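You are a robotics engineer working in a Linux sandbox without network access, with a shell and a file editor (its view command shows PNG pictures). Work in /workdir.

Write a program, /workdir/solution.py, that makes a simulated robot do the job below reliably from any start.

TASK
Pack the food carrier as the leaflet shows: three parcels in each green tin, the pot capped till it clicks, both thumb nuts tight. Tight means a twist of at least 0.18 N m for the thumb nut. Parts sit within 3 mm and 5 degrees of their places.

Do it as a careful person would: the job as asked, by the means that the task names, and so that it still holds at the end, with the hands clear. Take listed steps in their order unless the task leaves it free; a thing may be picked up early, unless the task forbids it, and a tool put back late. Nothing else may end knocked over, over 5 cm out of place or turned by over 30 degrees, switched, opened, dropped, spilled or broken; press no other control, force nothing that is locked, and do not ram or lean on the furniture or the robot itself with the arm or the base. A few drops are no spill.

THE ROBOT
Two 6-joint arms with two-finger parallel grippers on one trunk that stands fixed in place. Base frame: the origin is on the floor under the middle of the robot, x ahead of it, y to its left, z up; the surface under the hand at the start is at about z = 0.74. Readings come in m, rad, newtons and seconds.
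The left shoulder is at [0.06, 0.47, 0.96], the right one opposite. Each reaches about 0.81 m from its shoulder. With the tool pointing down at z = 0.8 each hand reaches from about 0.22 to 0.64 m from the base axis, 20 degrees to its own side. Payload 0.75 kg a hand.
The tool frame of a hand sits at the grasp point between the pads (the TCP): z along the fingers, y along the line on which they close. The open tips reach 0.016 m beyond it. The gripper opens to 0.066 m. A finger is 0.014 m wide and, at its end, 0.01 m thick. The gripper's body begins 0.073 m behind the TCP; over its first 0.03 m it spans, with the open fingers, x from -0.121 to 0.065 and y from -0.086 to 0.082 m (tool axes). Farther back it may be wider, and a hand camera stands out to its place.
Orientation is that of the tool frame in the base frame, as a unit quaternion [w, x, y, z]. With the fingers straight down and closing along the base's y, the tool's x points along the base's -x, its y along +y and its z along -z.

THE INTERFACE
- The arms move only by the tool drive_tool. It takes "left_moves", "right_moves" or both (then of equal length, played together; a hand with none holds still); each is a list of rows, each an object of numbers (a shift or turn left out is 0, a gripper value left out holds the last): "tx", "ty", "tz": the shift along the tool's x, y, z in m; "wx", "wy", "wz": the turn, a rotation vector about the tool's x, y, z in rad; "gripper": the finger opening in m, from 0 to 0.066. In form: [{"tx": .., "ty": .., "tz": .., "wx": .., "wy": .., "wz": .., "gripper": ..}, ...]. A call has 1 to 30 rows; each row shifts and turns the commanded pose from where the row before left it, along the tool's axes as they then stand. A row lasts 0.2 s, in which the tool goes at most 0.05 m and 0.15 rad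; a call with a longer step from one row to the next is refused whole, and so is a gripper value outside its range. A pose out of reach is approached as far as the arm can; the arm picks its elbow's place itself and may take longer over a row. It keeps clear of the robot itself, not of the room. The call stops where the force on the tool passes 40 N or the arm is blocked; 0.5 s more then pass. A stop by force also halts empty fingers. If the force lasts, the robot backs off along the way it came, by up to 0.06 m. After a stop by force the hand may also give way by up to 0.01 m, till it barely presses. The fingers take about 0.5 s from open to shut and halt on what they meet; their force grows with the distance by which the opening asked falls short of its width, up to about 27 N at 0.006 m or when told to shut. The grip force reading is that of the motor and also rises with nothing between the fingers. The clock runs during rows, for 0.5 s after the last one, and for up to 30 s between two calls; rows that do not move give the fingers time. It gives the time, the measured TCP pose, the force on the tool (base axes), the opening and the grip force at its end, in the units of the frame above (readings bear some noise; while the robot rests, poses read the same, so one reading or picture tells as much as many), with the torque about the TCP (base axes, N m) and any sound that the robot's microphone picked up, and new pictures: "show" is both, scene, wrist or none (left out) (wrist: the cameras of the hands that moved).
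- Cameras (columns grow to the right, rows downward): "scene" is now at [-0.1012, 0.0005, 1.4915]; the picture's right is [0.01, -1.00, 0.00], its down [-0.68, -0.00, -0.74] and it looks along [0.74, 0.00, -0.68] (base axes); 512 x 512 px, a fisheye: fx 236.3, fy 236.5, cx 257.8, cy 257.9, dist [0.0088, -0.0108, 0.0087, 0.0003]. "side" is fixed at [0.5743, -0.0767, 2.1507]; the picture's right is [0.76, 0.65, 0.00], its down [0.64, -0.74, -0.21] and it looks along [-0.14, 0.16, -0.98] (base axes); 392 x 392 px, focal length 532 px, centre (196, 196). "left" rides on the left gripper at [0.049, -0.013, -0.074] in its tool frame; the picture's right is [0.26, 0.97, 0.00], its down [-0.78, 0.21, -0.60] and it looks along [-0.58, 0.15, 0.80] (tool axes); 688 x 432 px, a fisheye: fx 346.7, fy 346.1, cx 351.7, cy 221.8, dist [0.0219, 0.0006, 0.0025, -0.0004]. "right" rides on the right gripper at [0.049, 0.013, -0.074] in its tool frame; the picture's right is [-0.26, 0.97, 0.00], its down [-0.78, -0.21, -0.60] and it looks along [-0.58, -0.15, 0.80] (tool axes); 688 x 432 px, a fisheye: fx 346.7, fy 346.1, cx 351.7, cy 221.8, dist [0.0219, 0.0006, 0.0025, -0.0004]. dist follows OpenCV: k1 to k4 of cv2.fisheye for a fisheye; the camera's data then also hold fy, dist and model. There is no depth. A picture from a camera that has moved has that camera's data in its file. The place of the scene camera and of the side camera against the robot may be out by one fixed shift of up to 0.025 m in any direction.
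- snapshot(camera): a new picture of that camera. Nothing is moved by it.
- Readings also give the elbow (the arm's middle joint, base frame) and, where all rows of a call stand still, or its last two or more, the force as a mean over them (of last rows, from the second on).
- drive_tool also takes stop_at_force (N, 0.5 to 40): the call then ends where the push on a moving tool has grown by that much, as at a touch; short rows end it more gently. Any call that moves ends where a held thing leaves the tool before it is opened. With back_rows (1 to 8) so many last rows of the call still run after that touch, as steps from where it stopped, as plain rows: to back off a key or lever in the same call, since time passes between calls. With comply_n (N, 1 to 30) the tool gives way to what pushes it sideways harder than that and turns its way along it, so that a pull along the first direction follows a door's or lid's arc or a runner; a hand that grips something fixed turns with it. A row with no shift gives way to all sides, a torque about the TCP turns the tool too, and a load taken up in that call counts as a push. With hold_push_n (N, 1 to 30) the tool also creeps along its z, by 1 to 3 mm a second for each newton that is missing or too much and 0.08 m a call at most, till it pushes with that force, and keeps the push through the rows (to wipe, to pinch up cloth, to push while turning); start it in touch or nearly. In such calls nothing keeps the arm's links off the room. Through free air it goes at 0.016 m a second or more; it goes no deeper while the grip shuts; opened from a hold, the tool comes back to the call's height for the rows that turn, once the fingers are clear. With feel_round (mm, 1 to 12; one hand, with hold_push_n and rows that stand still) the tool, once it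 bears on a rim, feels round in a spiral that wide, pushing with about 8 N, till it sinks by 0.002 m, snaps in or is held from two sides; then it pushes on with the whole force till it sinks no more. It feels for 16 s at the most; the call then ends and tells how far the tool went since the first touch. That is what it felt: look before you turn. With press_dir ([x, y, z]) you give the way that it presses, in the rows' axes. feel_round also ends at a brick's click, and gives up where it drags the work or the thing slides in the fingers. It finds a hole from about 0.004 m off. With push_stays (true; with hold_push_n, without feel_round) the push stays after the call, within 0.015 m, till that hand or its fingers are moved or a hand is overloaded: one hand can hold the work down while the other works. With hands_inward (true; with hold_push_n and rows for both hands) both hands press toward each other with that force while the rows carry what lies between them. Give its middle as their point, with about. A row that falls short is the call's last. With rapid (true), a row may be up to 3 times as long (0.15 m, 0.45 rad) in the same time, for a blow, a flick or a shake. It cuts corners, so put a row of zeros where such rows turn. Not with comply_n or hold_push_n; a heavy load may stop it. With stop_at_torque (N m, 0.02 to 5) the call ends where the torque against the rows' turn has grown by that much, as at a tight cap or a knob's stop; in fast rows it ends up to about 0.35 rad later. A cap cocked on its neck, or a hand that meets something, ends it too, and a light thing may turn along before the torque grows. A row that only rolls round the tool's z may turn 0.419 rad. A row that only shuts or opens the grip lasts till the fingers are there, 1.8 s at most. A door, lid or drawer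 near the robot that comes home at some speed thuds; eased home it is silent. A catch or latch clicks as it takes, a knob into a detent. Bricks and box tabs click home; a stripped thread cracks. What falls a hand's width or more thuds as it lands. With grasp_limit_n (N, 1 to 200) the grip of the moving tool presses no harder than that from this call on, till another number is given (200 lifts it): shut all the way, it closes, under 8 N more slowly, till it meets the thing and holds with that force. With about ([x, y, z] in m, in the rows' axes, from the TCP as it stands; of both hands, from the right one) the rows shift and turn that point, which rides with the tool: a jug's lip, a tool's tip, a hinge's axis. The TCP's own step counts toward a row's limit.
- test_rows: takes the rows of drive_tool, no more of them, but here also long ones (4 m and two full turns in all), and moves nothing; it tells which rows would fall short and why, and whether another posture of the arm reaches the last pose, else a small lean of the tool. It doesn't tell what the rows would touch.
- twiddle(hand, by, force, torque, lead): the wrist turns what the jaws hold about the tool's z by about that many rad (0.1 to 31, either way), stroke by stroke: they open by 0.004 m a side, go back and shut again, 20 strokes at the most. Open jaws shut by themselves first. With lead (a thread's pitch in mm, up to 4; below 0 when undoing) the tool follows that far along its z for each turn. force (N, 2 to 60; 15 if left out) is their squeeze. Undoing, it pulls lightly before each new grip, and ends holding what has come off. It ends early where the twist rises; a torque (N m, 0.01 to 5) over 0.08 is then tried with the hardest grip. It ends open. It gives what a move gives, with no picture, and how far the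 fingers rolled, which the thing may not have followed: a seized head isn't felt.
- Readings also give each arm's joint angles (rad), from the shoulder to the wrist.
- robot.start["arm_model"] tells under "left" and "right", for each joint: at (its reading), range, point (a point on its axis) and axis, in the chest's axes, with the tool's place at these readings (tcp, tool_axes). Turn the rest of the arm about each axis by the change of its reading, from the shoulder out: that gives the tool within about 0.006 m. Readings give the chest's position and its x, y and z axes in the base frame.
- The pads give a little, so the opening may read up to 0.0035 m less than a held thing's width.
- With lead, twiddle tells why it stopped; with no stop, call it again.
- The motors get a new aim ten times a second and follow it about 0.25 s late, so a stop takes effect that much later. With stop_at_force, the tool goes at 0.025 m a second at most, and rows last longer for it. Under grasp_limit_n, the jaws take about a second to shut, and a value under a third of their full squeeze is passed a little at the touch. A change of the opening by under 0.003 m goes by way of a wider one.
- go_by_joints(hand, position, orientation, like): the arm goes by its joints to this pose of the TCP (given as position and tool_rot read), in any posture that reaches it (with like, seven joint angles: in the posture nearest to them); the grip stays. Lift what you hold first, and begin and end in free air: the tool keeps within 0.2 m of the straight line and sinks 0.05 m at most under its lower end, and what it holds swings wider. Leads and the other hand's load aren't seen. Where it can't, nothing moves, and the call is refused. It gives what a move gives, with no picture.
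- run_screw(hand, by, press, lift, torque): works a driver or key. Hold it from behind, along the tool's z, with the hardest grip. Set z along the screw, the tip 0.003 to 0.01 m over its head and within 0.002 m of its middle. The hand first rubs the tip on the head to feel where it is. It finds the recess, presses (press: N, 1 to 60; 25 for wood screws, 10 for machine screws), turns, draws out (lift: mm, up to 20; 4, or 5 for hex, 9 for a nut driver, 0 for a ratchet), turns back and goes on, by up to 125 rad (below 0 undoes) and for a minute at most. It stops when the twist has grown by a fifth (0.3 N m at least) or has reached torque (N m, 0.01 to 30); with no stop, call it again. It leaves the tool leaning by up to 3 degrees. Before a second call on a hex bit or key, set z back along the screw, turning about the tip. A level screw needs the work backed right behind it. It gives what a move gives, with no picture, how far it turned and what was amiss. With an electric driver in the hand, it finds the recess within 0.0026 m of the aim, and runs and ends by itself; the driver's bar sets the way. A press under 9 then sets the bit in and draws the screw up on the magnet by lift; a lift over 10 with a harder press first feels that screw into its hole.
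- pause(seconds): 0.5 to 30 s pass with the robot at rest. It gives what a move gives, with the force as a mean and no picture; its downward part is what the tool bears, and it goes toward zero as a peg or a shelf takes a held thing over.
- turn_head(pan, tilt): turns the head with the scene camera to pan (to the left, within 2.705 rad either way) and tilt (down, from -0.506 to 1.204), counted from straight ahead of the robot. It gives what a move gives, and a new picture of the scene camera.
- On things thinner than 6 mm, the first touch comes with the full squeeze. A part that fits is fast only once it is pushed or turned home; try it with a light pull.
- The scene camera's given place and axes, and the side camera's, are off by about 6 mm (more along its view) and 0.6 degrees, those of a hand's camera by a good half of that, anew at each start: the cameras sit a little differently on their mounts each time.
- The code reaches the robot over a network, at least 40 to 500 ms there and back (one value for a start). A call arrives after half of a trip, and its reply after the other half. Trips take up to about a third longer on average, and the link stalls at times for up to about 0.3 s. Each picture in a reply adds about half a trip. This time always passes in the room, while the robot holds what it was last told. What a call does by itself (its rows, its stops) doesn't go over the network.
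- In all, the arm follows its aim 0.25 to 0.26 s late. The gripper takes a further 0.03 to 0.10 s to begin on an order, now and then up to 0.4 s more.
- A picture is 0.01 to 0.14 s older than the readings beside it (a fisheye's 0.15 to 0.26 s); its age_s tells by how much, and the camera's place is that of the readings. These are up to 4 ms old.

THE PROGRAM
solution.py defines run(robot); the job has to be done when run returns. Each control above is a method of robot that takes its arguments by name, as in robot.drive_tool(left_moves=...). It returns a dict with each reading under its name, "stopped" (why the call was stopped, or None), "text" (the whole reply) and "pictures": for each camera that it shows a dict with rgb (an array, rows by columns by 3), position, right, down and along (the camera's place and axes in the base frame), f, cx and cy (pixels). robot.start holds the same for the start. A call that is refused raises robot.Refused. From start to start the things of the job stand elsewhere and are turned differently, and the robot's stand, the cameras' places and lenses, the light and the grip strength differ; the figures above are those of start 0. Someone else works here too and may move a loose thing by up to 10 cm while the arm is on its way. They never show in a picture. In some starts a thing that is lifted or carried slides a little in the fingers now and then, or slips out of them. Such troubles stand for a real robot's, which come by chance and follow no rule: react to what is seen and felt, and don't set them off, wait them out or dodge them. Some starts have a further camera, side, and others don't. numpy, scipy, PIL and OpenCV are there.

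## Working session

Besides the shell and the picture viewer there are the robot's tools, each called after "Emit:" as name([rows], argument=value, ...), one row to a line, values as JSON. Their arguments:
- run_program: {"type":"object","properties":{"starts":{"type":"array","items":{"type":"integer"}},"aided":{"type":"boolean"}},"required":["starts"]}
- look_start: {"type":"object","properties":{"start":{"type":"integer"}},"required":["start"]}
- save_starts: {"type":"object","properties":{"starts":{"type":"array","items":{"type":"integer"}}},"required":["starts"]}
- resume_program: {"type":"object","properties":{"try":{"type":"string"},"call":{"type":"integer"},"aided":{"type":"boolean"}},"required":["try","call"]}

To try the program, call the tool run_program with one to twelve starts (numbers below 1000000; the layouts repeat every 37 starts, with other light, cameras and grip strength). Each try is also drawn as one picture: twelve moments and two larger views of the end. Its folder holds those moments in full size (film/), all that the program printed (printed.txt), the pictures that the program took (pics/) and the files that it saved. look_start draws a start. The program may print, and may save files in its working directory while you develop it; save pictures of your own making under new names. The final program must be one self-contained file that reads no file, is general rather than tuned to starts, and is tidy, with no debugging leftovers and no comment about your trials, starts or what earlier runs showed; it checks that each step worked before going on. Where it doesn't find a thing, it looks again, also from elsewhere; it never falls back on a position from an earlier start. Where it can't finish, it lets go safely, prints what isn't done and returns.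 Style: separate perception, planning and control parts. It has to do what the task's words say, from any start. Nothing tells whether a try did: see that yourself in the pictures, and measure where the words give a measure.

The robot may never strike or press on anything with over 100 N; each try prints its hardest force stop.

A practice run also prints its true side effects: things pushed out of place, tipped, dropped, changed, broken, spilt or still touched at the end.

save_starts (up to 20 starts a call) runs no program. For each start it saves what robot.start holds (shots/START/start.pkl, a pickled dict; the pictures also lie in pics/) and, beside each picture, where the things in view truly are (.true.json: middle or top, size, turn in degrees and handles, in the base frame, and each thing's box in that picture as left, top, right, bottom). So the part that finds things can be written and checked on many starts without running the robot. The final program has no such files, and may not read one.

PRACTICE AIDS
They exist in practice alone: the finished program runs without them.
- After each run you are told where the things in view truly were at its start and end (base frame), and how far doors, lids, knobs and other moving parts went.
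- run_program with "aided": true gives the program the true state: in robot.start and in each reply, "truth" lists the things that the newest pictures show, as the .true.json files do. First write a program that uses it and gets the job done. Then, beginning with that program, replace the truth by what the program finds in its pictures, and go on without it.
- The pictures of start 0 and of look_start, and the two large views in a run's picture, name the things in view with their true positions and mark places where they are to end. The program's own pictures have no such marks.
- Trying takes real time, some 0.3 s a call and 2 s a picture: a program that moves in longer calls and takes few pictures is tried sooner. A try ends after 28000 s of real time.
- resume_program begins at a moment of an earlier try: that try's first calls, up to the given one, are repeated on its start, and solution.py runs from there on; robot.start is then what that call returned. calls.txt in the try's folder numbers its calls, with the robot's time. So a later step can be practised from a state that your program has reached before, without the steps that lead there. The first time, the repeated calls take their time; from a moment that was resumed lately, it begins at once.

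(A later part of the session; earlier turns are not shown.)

Emit:
run_program(starts=[122,139,111,112,114,115,116,118,119,123], aided=true)

```text
start 122: the program ran to its end; ended at 1503 s after 716 calls; force stops 0; side effects: none; picture: runs/026_start122/film.png
truly, at the start (base frame, m): carrier frame middle [0.374, 0.159, 0.809], turned -105.0 degrees; ribbed tin middle [0.376, 0.423, 0.759], turned -72.0 degrees; steamed leaf parcel middle [0.376, -0.028, 0.753], turned 158.0 degrees; steamed leaf parcel middle [0.601, -0.232, 0.749], turned -12.0 degrees; steamed leaf parcel middle [0.462, -0.036, 0.753], turned -85.0 degrees; ribbed tin middle [0.672, 0.448, 0.759], turned 19.0 degrees; steamed leaf parcel middle [0.348, -0.137, 0.753], turned -90.0 degrees; steamed leaf parcel middle [0.408, -0.117, 0.753], turned 98.0 degrees; steamed leaf parcel middle [0.468, -0.13, 0.753], turned -89.0 degrees; sauce tin middle [0.567, 0.196, 0.759], turned -93.0 degrees; chilli paste pot middle [0.353, -0.237, 0.753], turned 5.0 degrees; carrier lid middle [0.586, -0.025, 0.762], turned -90.0 degrees; pot cap middle [0.466, -0.266, 0.745], turned 130.0 degrees; thumb nut middle [0.548, -0.181, 0.748], turned 178.0 degrees; thumb nut middle [0.349, -0.296, 0.748], turned 141.0 degrees; parcel tray middle [0.405, -0.087, 0.745], turned -87.0 degrees
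truly, at the end (base frame, m): carrier frame middle [0.341, 0.166, 0.809], turned -115.0 degrees; ribbed tin middle [0.341, 0.165, 0.766], turned 65.0 degrees; steamed leaf parcel middle [0.342, 0.166, 0.76], turned 65.0 degrees; steamed leaf parcel middle [0.373, 0.152, 0.76], turned -115.0 degrees; steamed leaf parcel middle [0.338, 0.166, 0.798], turned 65.0 degrees; ribbed tin middle [0.338, 0.167, 0.805], turned 65.0 degrees; steamed leaf parcel middle [0.307, 0.18, 0.805], turned 65.0 degrees; steamed leaf parcel middle [0.373, 0.151, 0.791], turned -115.0 degrees; steamed leaf parcel middle [0.308, 0.182, 0.76], turned 65.0 degrees; sauce tin middle [0.339, 0.167, 0.844], turned -115.0 degrees; chilli paste pot middle [0.466, 0.267, 0.753], turned 49.0 degrees; carrier lid middle [0.586, -0.025, 0.762], turned -90.0 degrees; pot cap middle [0.466, -0.266, 0.745], turned 130.0 degrees; thumb nut middle [0.548, -0.181, 0.748], turned 178.0 degrees; thumb nut middle [0.349, -0.296, 0.748], turned 141.0 degrees; press cradle middle [0.4, -0.49, 0.748], turned -90.0 degrees
Stopped, since the pot is not where it was. Not done: the pot, the cap, the lid, the first thumb nut, a look at the carrier, the second thumb nut, tightening the first nut, tightening the second nut.

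start 139: the program ran to its end; ended at 1972 s after 943 calls; force stops 0; side effects: none; picture: runs/026_start139/film.png
truly, at the start (base frame, m): carrier frame middle [0.341, 0.141, 0.809], turned -104.0 degrees; ribbed tin middle [0.324, 0.386, 0.759], turned -90.0 degrees; steamed leaf parcel middle [0.355, 0.001, 0.749], turned 1.0 degrees; steamed leaf parcel middle [0.349, -0.073, 0.753], turned -94.0 degrees; steamed leaf parcel middle [0.599, -0.212, 0.749], turned -161.0 degrees; ribbed tin middle [0.509, 0.366, 0.759], turned 97.0 degrees; steamed leaf parcel middle [0.403, -0.1, 0.753], turned -88.0 degrees; steamed leaf parcel middle [0.655, -0.302, 0.749], turned -180.0 degrees; steamed leaf parcel middle [0.296, -0.268, 0.749], turned -3.0 degrees; sauce tin middle [0.515, 0.138, 0.759], turned -91.0 degrees; chilli paste pot middle [0.487, -0.215, 0.753], turned 0.0 degrees; carrier lid middle [0.536, -0.075, 0.762], turned -90.0 degrees; pot cap middle [0.539, -0.324, 0.745], turned -141.0 degrees; thumb nut middle [0.312, -0.322, 0.748], turned 75.0 degrees; thumb nut middle [0.3, -0.4, 0.748], turned -114.0 degrees; parcel tray middle [0.349, -0.12, 0.745], turned -90.0 degrees
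truly, at the end (base frame, m): carrier frame middle [0.334, 0.138, 0.809], turned -104.0 degrees; ribbed tin middle [0.334, 0.138, 0.766], turned 76.0 degrees; steamed leaf parcel middle [0.334, 0.138, 0.76], turned 76.0 degrees; steamed leaf parcel middle [0.302, 0.147, 0.76], turned -104.0 degrees; steamed leaf parcel middle [0.367, 0.128, 0.798], turned -104.0 degrees; ribbed tin middle [0.334, 0.138, 0.804], turned 76.0 degrees; steamed leaf parcel middle [0.369, 0.128, 0.76], turned 75.0 degrees; steamed leaf parcel middle [0.3, 0.146, 0.798], turned -104.0 degrees; steamed leaf parcel middle [0.335, 0.136, 0.798], turned 76.0 degrees; sauce tin middle [0.334, 0.138, 0.842], turned 76.0 degrees; chilli paste pot middle [0.335, 0.139, 0.84], turned -49.0 degrees; carrier lid middle [0.334, 0.138, 0.883], turned -104.0 degrees; pot cap middle [0.335, 0.139, 0.851], turned -175.0 degrees; thumb nut middle [0.315, 0.062, 0.874], turned 153.0 degrees; thumb nut middle [0.353, 0.215, 0.874], turned 159.0 degrees; flower stamp middle [0.294, 0.645, 0.748], turned -90.0 degrees
The carrier is packed: the cap has clicked and both thumb nuts are tight.

start 111: the program ran to its end; ended at 1544 s after 815 calls; force stops 0; side effects: none; picture: runs/026_start111/film.png
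truly, at the start (base frame, m): carrier frame middle [0.296, 0.281, 0.809], turned -85.0 degrees; ribbed tin middle [0.272, 0.543, 0.759], turned -92.0 degrees; steamed leaf parcel middle [0.254, 0.042, 0.753], turned -117.0 degrees; steamed leaf parcel middle [0.344, 0.043, 0.753], turned 21.0 degrees; steamed leaf parcel middle [0.514, -0.208, 0.749], turned 55.0 degrees; ribbed tin middle [0.51, 0.54, 0.759], turned -168.0 degrees; steamed leaf parcel middle [0.433, -0.254, 0.749], turned -77.0 degrees; steamed leaf parcel middle [0.262, -0.232, 0.749], turned -134.0 degrees; steamed leaf parcel middle [0.523, -0.105, 0.749], turned 131.0 degrees; sauce tin middle [0.464, 0.313, 0.759], turned -90.0 degrees; chilli paste pot middle [0.617, -0.115, 0.753], turned -65.0 degrees; carrier lid middle [0.486, 0.075, 0.762], turned -90.0 degrees; pot cap middle [0.315, -0.14, 0.745], turned -17.0 degrees; thumb nut middle [0.412, -0.138, 0.748], turned 94.0 degrees; thumb nut middle [0.442, -0.092, 0.748], turned -108.0 degrees; leaflet middle [0.651, 0.22, 0.873], turned -90.0 degrees
truly, at the end (base frame, m): carrier frame middle [0.291, 0.281, 0.809], turned -88.0 degrees; ribbed tin middle [0.29, 0.28, 0.766], turned -88.0 degrees; steamed leaf parcel middle [0.324, 0.282, 0.76], turned 93.0 degrees; steamed leaf parcel middle [0.29, 0.281, 0.76], turned 93.0 degrees; steamed leaf parcel middle [0.257, 0.278, 0.798], turned -88.0 degrees; ribbed tin middle [0.291, 0.281, 0.804], turned 92.0 degrees; steamed leaf parcel middle [0.325, 0.282, 0.798], turned -88.0 degrees; steamed leaf parcel middle [0.292, 0.281, 0.798], turned 92.0 degrees; steamed leaf parcel middle [0.255, 0.279, 0.76], turned 93.0 degrees; sauce tin middle [0.291, 0.282, 0.842], turned -88.0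 degrees; chilli paste pot middle [0.292, 0.281, 0.84], turned -144.0 degrees; carrier lid middle [0.29, 0.281, 0.883], turned 92.0 degrees; pot cap middle [0.292, 0.281, 0.851], turned 170.0 degrees; thumb nut middle [0.288, 0.36, 0.874], turned 10.0 degrees; thumb nut middle [0.294, 0.202, 0.874], turned 57.0 degrees; press cradle middle [0.3, -0.39, 0.748], turned -90.0 degrees
The carrier is packed: the cap has clicked and both thumb nuts are tight.

start 112: the program ran to its end; ended at 542 s after 587 calls; force stops 0; side effects: none; picture: runs/026_start112/film.png
truly, at the start (base frame, m): carrier frame middle [0.27, 0.296, 0.809], turned -98.0 degrees; ribbed tin middle [0.274, 0.513, 0.759], turned -99.0 degrees; steamed leaf parcel middle [0.226, 0.088, 0.753], turned -84.0 degrees; steamed leaf parcel middle [0.286, 0.091, 0.753], turned -91.0 degrees; steamed leaf parcel middle [0.335, 0.073, 0.753], turned -88.0 degrees; ribbed tin middle [0.48, 0.566, 0.759], turned -14.0 degrees; steamed leaf parcel middle [0.231, -0.006, 0.753], turned -90.0 degrees; steamed leaf parcel middle [0.291, -0.002, 0.753], turned -83.0 degrees; steamed leaf parcel middle [0.569, -0.091, 0.749], turned -132.0 degrees; sauce tin middle [0.443, 0.334, 0.759], turned -89.0 degrees; chilli paste pot middle [0.354, -0.235, 0.753], turned 172.0 degrees; carrier lid middle [0.479, 0.059, 0.762], turned -90.0 degrees; pot cap middle [0.317, -0.147, 0.745], turned -98.0 degrees; thumb nut middle [0.444, -0.081, 0.748], turned -121.0 degrees; thumb nut middle [0.518, -0.171, 0.748], turned -75.0 degrees; parcel tray middle [0.288, 0.044, 0.745], turned -87.0 degrees
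truly, at the end (base frame, m): carrier frame middle [0.27, 0.296, 0.809], turned -98.0 degrees; ribbed tin middle [0.271, 0.295, 0.766], turned -98.0 degrees; steamed leaf parcel middle [0.223, 0.081, 0.753], turned -84.0 degrees; steamed leaf parcel middle [0.27, 0.296, 0.76], turned 81.0 degrees; steamed leaf parcel middle [0.335, 0.073, 0.753], turned -88.0 degrees; ribbed tin middle [0.48, 0.566, 0.759], turned -14.0 degrees; steamed leaf parcel middle [0.231, -0.006, 0.753], turned -90.0 degrees; steamed leaf parcel middle [0.291, -0.002, 0.753], turned -83.0 degrees; steamed leaf parcel middle [0.569, -0.091, 0.749], turned -132.0 degrees; sauce tin middle [0.443, 0.334, 0.759], turned -89.0 degrees; chilli paste pot middle [0.354, -0.235, 0.753], turned 172.0 degrees; carrier lid middle [0.479, 0.059, 0.762], turned -90.0 degrees; pot cap middle [0.317, -0.147, 0.745], turned -98.0 degrees; thumb nut middle [0.444, -0.081, 0.748], turned -121.0 degrees; thumb nut middle [0.518, -0.171, 0.748], turned -75.0 degrees; press leg middle [0.454, -0.375, 0.79], turned -90.0 degrees
Stopped, since the parcel is out of reach. Not done: a parcel in its second lane, a parcel in its third lane, the second green tin, a parcel in its middle lane, a parcel in its second lane, a parcel in its third lane, the yellow tin, the pot, the cap, the lid, the first thumb nut, a look at the carrier, the second thumb nut, tightening the first nut, tightening the second nut.

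start 114: the program ran to its end; ended at 1793 s after 1064 calls; force stops 0; side effects: none; picture: runs/026_start114/film.png
truly, at the start (base frame, m): carrier frame middle [0.258, 0.284, 0.809], turned -85.0 degrees; ribbed tin middle [0.282, 0.504, 0.759], turned -96.0 degrees; steamed leaf parcel middle [0.218, 0.088, 0.753], turned -87.0 degrees; steamed leaf parcel middle [0.278, 0.088, 0.753], turned -94.0 degrees; steamed leaf parcel middle [0.338, 0.087, 0.753], turned -88.0 degrees; ribbed tin middle [0.495, 0.557, 0.759], turned -25.0 degrees; steamed leaf parcel middle [0.569, -0.108, 0.749], turned 34.0 degrees; steamed leaf parcel middle [0.295, 0.001, 0.753], turned -36.0 degrees; steamed leaf parcel middle [0.277, -0.094, 0.749], turned -33.0 degrees; sauce tin middle [0.461, 0.332, 0.759], turned 92.0 degrees; chilli paste pot middle [0.267, -0.263, 0.753], turned -135.0 degrees; carrier lid middle [0.465, 0.056, 0.762], turned -94.0 degrees; pot cap middle [0.42, -0.156, 0.745], turned -152.0 degrees; thumb nut middle [0.453, -0.231, 0.748], turned 7.0 degrees; thumb nut middle [0.64, -0.061, 0.748], turned 112.0 degrees; parcel tray middle [0.278, 0.041, 0.745], turned -90.0 degrees
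truly, at the end (base frame, m): carrier frame middle [0.253, 0.28, 0.809], turned -85.0 degrees; ribbed tin middle [0.252, 0.28, 0.766], turned -85.0 degrees; steamed leaf parcel middle [0.286, 0.284, 0.76], turned -85.0 degrees; steamed leaf parcel middle [0.252, 0.28, 0.76], turned -84.0 degrees; steamed leaf parcel middle [0.218, 0.277, 0.76], turned -85.0 degrees; ribbed tin middle [0.253, 0.281, 0.804], turned 95.0 degrees; steamed leaf parcel middle [0.289, 0.283, 0.798], turned 96.0 degrees; steamed leaf parcel middle [0.253, 0.281, 0.798], turned -85.0 degrees; steamed leaf parcel middle [0.218, 0.278, 0.798], turned -84.0 degrees; sauce tin middle [0.253, 0.279, 0.842], turned 95.0 degrees; carrier lid middle [0.253, 0.28, 0.883], turned 95.0 degrees; pot cap middle [0.254, 0.28, 0.851], turned 66.0 degrees; thumb nut middle [0.246, 0.359, 0.874], turned -118.0 degrees; thumb nut middle [0.26, 0.201, 0.874], turned 99.0 degrees; press cradle middle [0.3, -0.39, 0.748], turned -90.0 degrees; press leg middle [0.454, -0.375, 0.79], turned -90.0 degrees
The carrier is packed: the cap has clicked and both thumb nuts are tight.

start 115: the program ran to its end; ended at 1733 s after 910 calls; force stops 0; side effects: none; picture: runs/026_start115/film.png
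truly, at the start (base frame, m): carrier frame middle [0.396, 0.203, 0.809], turned -98.0 degrees; ribbed tin middle [0.358, 0.432, 0.759], turned -94.0 degrees; steamed leaf parcel middle [0.346, -0.09, 0.753], turned 94.0 degrees; steamed leaf parcel middle [0.399, -0.023, 0.753], turned -94.0 degrees; steamed leaf parcel middle [0.459, -0.023, 0.753], turned -88.0 degrees; ribbed tin middle [0.551, 0.465, 0.759], turned -6.0 degrees; steamed leaf parcel middle [0.536, -0.182, 0.749], turned -102.0 degrees; steamed leaf parcel middle [0.457, -0.238, 0.749], turned -79.0 degrees; steamed leaf parcel middle [0.348, -0.354, 0.749], turned 71.0 degrees; sauce tin middle [0.564, 0.195, 0.759], turned -90.0 degrees; chilli paste pot middle [0.328, -0.216, 0.753], turned -95.0 degrees; carrier lid middle [0.586, -0.025, 0.762], turned -90.0 degrees; pot cap middle [0.664, -0.28, 0.745], turned 171.0 degrees; thumb nut middle [0.607, -0.208, 0.748], turned -89.0 degrees; thumb nut middle [0.447, -0.338, 0.748], turned 70.0 degrees; parcel tray middle [0.399, -0.07, 0.745], turned -90.0 degrees
truly, at the end (base frame, m): carrier frame middle [0.392, 0.201, 0.809], turned -98.0 degrees; ribbed tin middle [0.392, 0.2, 0.766], turned 82.0 degrees; steamed leaf parcel middle [0.428, 0.194, 0.76], turned -98.0 degrees; steamed leaf parcel middle [0.391, 0.201, 0.76], turned -98.0 degrees; steamed leaf parcel middle [0.359, 0.203, 0.76], turned -98.0 degrees; ribbed tin middle [0.392, 0.201, 0.804], turned -98.0 degrees; steamed leaf parcel middle [0.391, 0.201, 0.798], turned -98.0 degrees; steamed leaf parcel middle [0.427, 0.196, 0.798], turned 81.0 degrees; steamed leaf parcel middle [0.358, 0.206, 0.798], turned -98.0 degrees; sauce tin middle [0.392, 0.201, 0.842],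 turned 82.0 degrees; chilli paste pot middle [0.393, 0.2, 0.84], turned -125.0 degrees; carrier lid middle [0.393, 0.201, 0.883], turned -98.0 degrees; pot cap middle [0.393, 0.2, 0.851], turned -27.0 degrees; thumb nut middle [0.381, 0.122, 0.876], turned 53.0 degrees; thumb nut middle [0.464, -0.331, 0.752], turned 107.0 degrees; press cradle middle [0.4, -0.49, 0.748], turned -90.0 degrees
Stopped, since no thumb nut can be found. Not done: the second thumb nut, tightening the first nut, tightening the second nut.

start 116: the program ran to its end; ended at 1493 s after 859 calls; force stops 0; side effects: none; picture: runs/026_start116/film.png
truly, at the start (base frame, m): carrier frame middle [0.327, 0.251, 0.809], turned -80.0 degrees; ribbed tin middle [0.347, 0.475, 0.759], turned -81.0 degrees; steamed leaf parcel middle [0.501, -0.113, 0.749], turned -26.0 degrees; steamed leaf parcel middle [0.35, -0.276, 0.749], turned 42.0 degrees; steamed leaf parcel middle [0.375, 0.015, 0.753], turned 174.0 degrees; ribbed tin middle [0.59, 0.52, 0.759], turned -73.0 degrees; steamed leaf parcel middle [0.396, -0.071, 0.753], turned 58.0 degrees; steamed leaf parcel middle [0.433, -0.309, 0.749], turned -47.0 degrees; steamed leaf parcel middle [0.573, -0.284, 0.749], turned -13.0 degrees; sauce tin middle [0.507, 0.237, 0.759], turned -85.0 degrees; chilli paste pot middle [0.436, -0.195, 0.753], turned 17.0 degrees; carrier lid middle [0.536, 0.025, 0.762], turned -90.0 degrees; pot cap middle [0.311, -0.181, 0.745], turned 169.0 degrees; thumb nut middle [0.651, -0.089, 0.748], turned -89.0 degrees; thumb nut middle [0.435, 0.114, 0.748], turned 6.0 degrees; parcel tray middle [0.349, -0.02, 0.745], turned -90.0 degrees
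truly, at the end (base frame, m): carrier frame middle [0.325, 0.252, 0.809], turned -79.0 degrees; ribbed tin middle [0.325, 0.252, 0.766], turned -79.0 degrees; steamed leaf parcel middle [0.29, 0.245, 0.76], turned -78.0 degrees; steamed leaf parcel middle [0.324, 0.252, 0.798], turned -78.0 degrees; steamed leaf parcel middle [0.326, 0.255, 0.76], turned -79.0 degrees; ribbed tin middle [0.324, 0.252, 0.804], turned -79.0 degrees; steamed leaf parcel middle [0.358, 0.259, 0.76], turned -79.0 degrees; steamed leaf parcel middle [0.358, 0.258, 0.798], turned 101.0 degrees; steamed leaf parcel middle [0.291, 0.247, 0.798], turned -79.0 degrees; sauce tin middle [0.324, 0.252, 0.842], turned -79.0 degrees; chilli paste pot middle [0.325, 0.252, 0.84], turned 83.0 degrees; carrier lid middle [0.325, 0.252, 0.883], turned 101.0 degrees; pot cap middle [0.325, 0.252, 0.851], turned -159.0 degrees; thumb nut middle [0.309, 0.33, 0.874], turned 65.0 degrees; thumb nut middle [0.34, 0.175, 0.874], turned 60.0 degrees; press cradle middle [0.35, -0.44, 0.748], turned -90.0 degrees
The carrier is packed: the cap has clicked and both thumb nuts are tight.

start 118: the program ran to its end; ended at 1383 s after 786 calls; force stops 0; side effects: none; picture: runs/026_start118/film.png
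truly, at the start (base frame, m): carrier frame middle [0.281, 0.345, 0.809], turned -101.0 degrees; ribbed tin middle [0.261, 0.565, 0.759], turned -83.0 degrees; steamed leaf parcel middle [0.313, -0.009, 0.753], turned -75.0 degrees; steamed leaf parcel middle [0.305, 0.197, 0.749], turned 155.0 degrees; steamed leaf parcel middle [0.328, 0.107, 0.753], turned 57.0 degrees; ribbed tin middle [0.479, 0.598, 0.759], turned 168.0 degrees; steamed leaf parcel middle [0.243, -0.008, 0.753], turned -88.0 degrees; steamed leaf parcel middle [0.371, -0.011, 0.753], turned 84.0 degrees; steamed leaf parcel middle [0.537, -0.012, 0.749], turned 150.0 degrees; sauce tin middle [0.469, 0.395, 0.759], turned -89.0 degrees; chilli paste pot middle [0.471, -0.179, 0.753], turned -87.0 degrees; carrier lid middle [0.486, 0.125, 0.762], turned -90.0 degrees; pot cap middle [0.309, -0.198, 0.745], turned -85.0 degrees; thumb nut middle [0.465, -0.11, 0.748], turned -156.0 degrees; thumb nut middle [0.561, -0.104, 0.748], turned 171.0 degrees; parcel tray middle [0.299, 0.044, 0.745], turned -85.0 degrees
truly, at the end (base frame, m): carrier frame middle [0.275, 0.344, 0.809], turned -103.0 degrees; ribbed tin middle [0.275, 0.345, 0.766], turned -103.0 degrees; steamed leaf parcel middle [0.274, 0.346, 0.798], turned 77.0 degrees; steamed leaf parcel middle [0.274, 0.346, 0.76], turned -103.0 degrees; steamed leaf parcel middle [0.309, 0.336, 0.76], turned -104.0 degrees; ribbed tin middle [0.275, 0.345, 0.804], turned -103.0 degrees; steamed leaf parcel middle [0.242, 0.353, 0.76], turned 77.0 degrees; steamed leaf parcel middle [0.308, 0.338, 0.798], turned -103.0 degrees; steamed leaf parcel middle [0.242, 0.352, 0.798], turned -103.0 degrees; sauce tin middle [0.275, 0.345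, 0.842], turned -103.0 degrees; chilli paste pot middle [0.274, 0.345, 0.84], turned -52.0 degrees; carrier lid middle [0.276, 0.344, 0.883], turned 77.0 degrees; pot cap middle [0.274, 0.345, 0.851], turned -124.0 degrees; thumb nut middle [0.257, 0.268, 0.874], turned 151.0 degrees; thumb nut middle [0.294, 0.421, 0.874], turned 136.0 degrees; press cradle middle [0.3, -0.34, 0.748], turned -90.0 degrees
The carrier is packed: the cap has clicked and both thumb nuts are tight.

start 119: the program ran to its end; ended at 1709 s after 878 calls; force stops 0; side effects: none; picture: runs/026_start119/film.png
truly, at the start (base frame, m): carrier frame middle [0.395, 0.206, 0.809], turned -92.0 degrees; ribbed tin middle [0.387, 0.433, 0.759], turned -87.0 degrees; steamed leaf parcel middle [0.335, 0.041, 0.753], turned -87.0 degrees; steamed leaf parcel middle [0.448, -0.057, 0.753], turned 100.0 degrees; steamed leaf parcel middle [0.445, 0.031, 0.753], turned 107.0 degrees; ribbed tin middle [0.578, 0.513, 0.759], turned -117.0 degrees; steamed leaf parcel middle [0.391, -0.177, 0.749], turned -103.0 degrees; steamed leaf parcel middle [0.57, -0.142, 0.749], turned 84.0 degrees; steamed leaf parcel middle [0.375, -0.277, 0.749], turned 99.0 degrees; sauce tin middle [0.572, 0.238, 0.759], turned -89.0 degrees; chilli paste pot middle [0.483, -0.182, 0.753], turned -55.0 degrees; carrier lid middle [0.579, 0.038, 0.762], turned -86.0 degrees; pot cap middle [0.693, -0.261, 0.745], turned 155.0 degrees; thumb nut middle [0.332, -0.169, 0.748], turned 76.0 degrees; thumb nut middle [0.468, -0.299, 0.748], turned -49.0 degrees; parcel tray middle [0.395, -0.006, 0.745], turned -90.0 degrees
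truly, at the end (base frame, m): carrier frame middle [0.389, 0.208, 0.809], turned -94.0 degrees; ribbed tin middle [0.39, 0.208, 0.766], turned 86.0 degrees; steamed leaf parcel middle [0.391, 0.207, 0.76], turned -93.0 degrees; steamed leaf parcel middle [0.425, 0.205, 0.76], turned -94.0 degrees; steamed leaf parcel middle [0.356, 0.21, 0.76], turned 87.0 degrees; ribbed tin middle [0.388, 0.208, 0.804], turned -94.0 degrees; steamed leaf parcel middle [0.388, 0.207, 0.798], turned 86.0 degrees; steamed leaf parcel middle [0.422, 0.206, 0.798], turned 87.0 degrees; steamed leaf parcel middle [0.354, 0.211, 0.798], turned 86.0 degrees; sauce tin middle [0.389, 0.209, 0.842], turned 86.0 degrees; chilli paste pot middle [0.39, 0.209, 0.84], turned -59.0 degrees; carrier lid middle [0.39, 0.207, 0.883], turned -93.0 degrees; pot cap middle [0.39, 0.209, 0.851], turned 144.0 degrees; thumb nut middle [0.384, 0.129, 0.874], turned 122.0 degrees; thumb nut middle [0.394, 0.287, 0.874], turned 54.0 degrees; press cradle middle [0.4, -0.44, 0.748], turned -90.0 degrees
The carrier is packed: the cap has clicked and both thumb nuts are tight.

start 123: the program ran to its end; ended at 1493 s after 860 calls; force stops 0; side effects: none; picture: runs/026_start123/film.png
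truly, at the start (base frame, m): carrier frame middle [0.364, 0.193, 0.809], turned 94.0 degrees; ribbed tin middle [0.387, 0.412, 0.759], turned -90.0 degrees; steamed leaf parcel middle [0.339, 0.027, 0.753], turned -87.0 degrees; steamed leaf parcel middle [0.403, 0.015, 0.753], turned -103.0 degrees; steamed leaf parcel middle [0.459, 0.027, 0.753], turned -88.0 degrees; ribbed tin middle [0.636, 0.541, 0.759], turned 37.0 degrees; steamed leaf parcel middle [0.322, -0.169, 0.749], turned -152.0 degrees; steamed leaf parcel middle [0.327, -0.252, 0.749], turned -121.0 degrees; steamed leaf parcel middle [0.459, -0.067, 0.753], turned -92.0 degrees; sauce tin middle [0.564, 0.253, 0.759], turned -94.0 degrees; chilli paste pot middle [0.429, -0.262, 0.753], turned -84.0 degrees; carrier lid middle [0.583, 0.042, 0.762], turned -90.0 degrees; pot cap middle [0.45, -0.177, 0.745], turned 144.0 degrees; thumb nut middle [0.534, -0.118, 0.748], turned -52.0 degrees; thumb nut middle [0.542, -0.188, 0.748], turned 111.0 degrees; parcel tray middle [0.399, -0.02, 0.745], turned -90.0 degrees
truly, at the end (base frame, m): carrier frame middle [0.362, 0.195, 0.809], turned 94.0 degrees; ribbed tin middle [0.363, 0.194, 0.766], turned 94.0 degrees; steamed leaf parcel middle [0.364, 0.194, 0.76], turned -86.0 degrees; steamed leaf parcel middle [0.328, 0.191, 0.76], turned -86.0 degrees; steamed leaf parcel middle [0.397, 0.198, 0.76], turned -85.0 degrees; ribbed tin middle [0.361, 0.195, 0.804], turned 94.0 degrees; steamed leaf parcel middle [0.397, 0.198, 0.798], turned 94.0 degrees; steamed leaf parcel middle [0.327, 0.194, 0.798], turned 94.0 degrees; steamed leaf parcel middle [0.36, 0.197, 0.798], turned -86.0 degrees; sauce tin middle [0.362, 0.195, 0.842], turned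 -85.0 degrees; chilli paste pot middle [0.363, 0.195, 0.84], turned 167.0 degrees; carrier lid middle [0.362, 0.195, 0.883], turned -86.0 degrees; pot cap middle [0.363, 0.195, 0.851], turned 103.0 degrees; thumb nut middle [0.368, 0.116, 0.874], turned 9.0 degrees; thumb nut middle [0.356, 0.273, 0.874], turned -73.0 degrees; press cradle middle [0.4, -0.44, 0.748], turned -90.0 degrees
The carrier is packed: the cap has clicked and both thumb nuts are tight.
```

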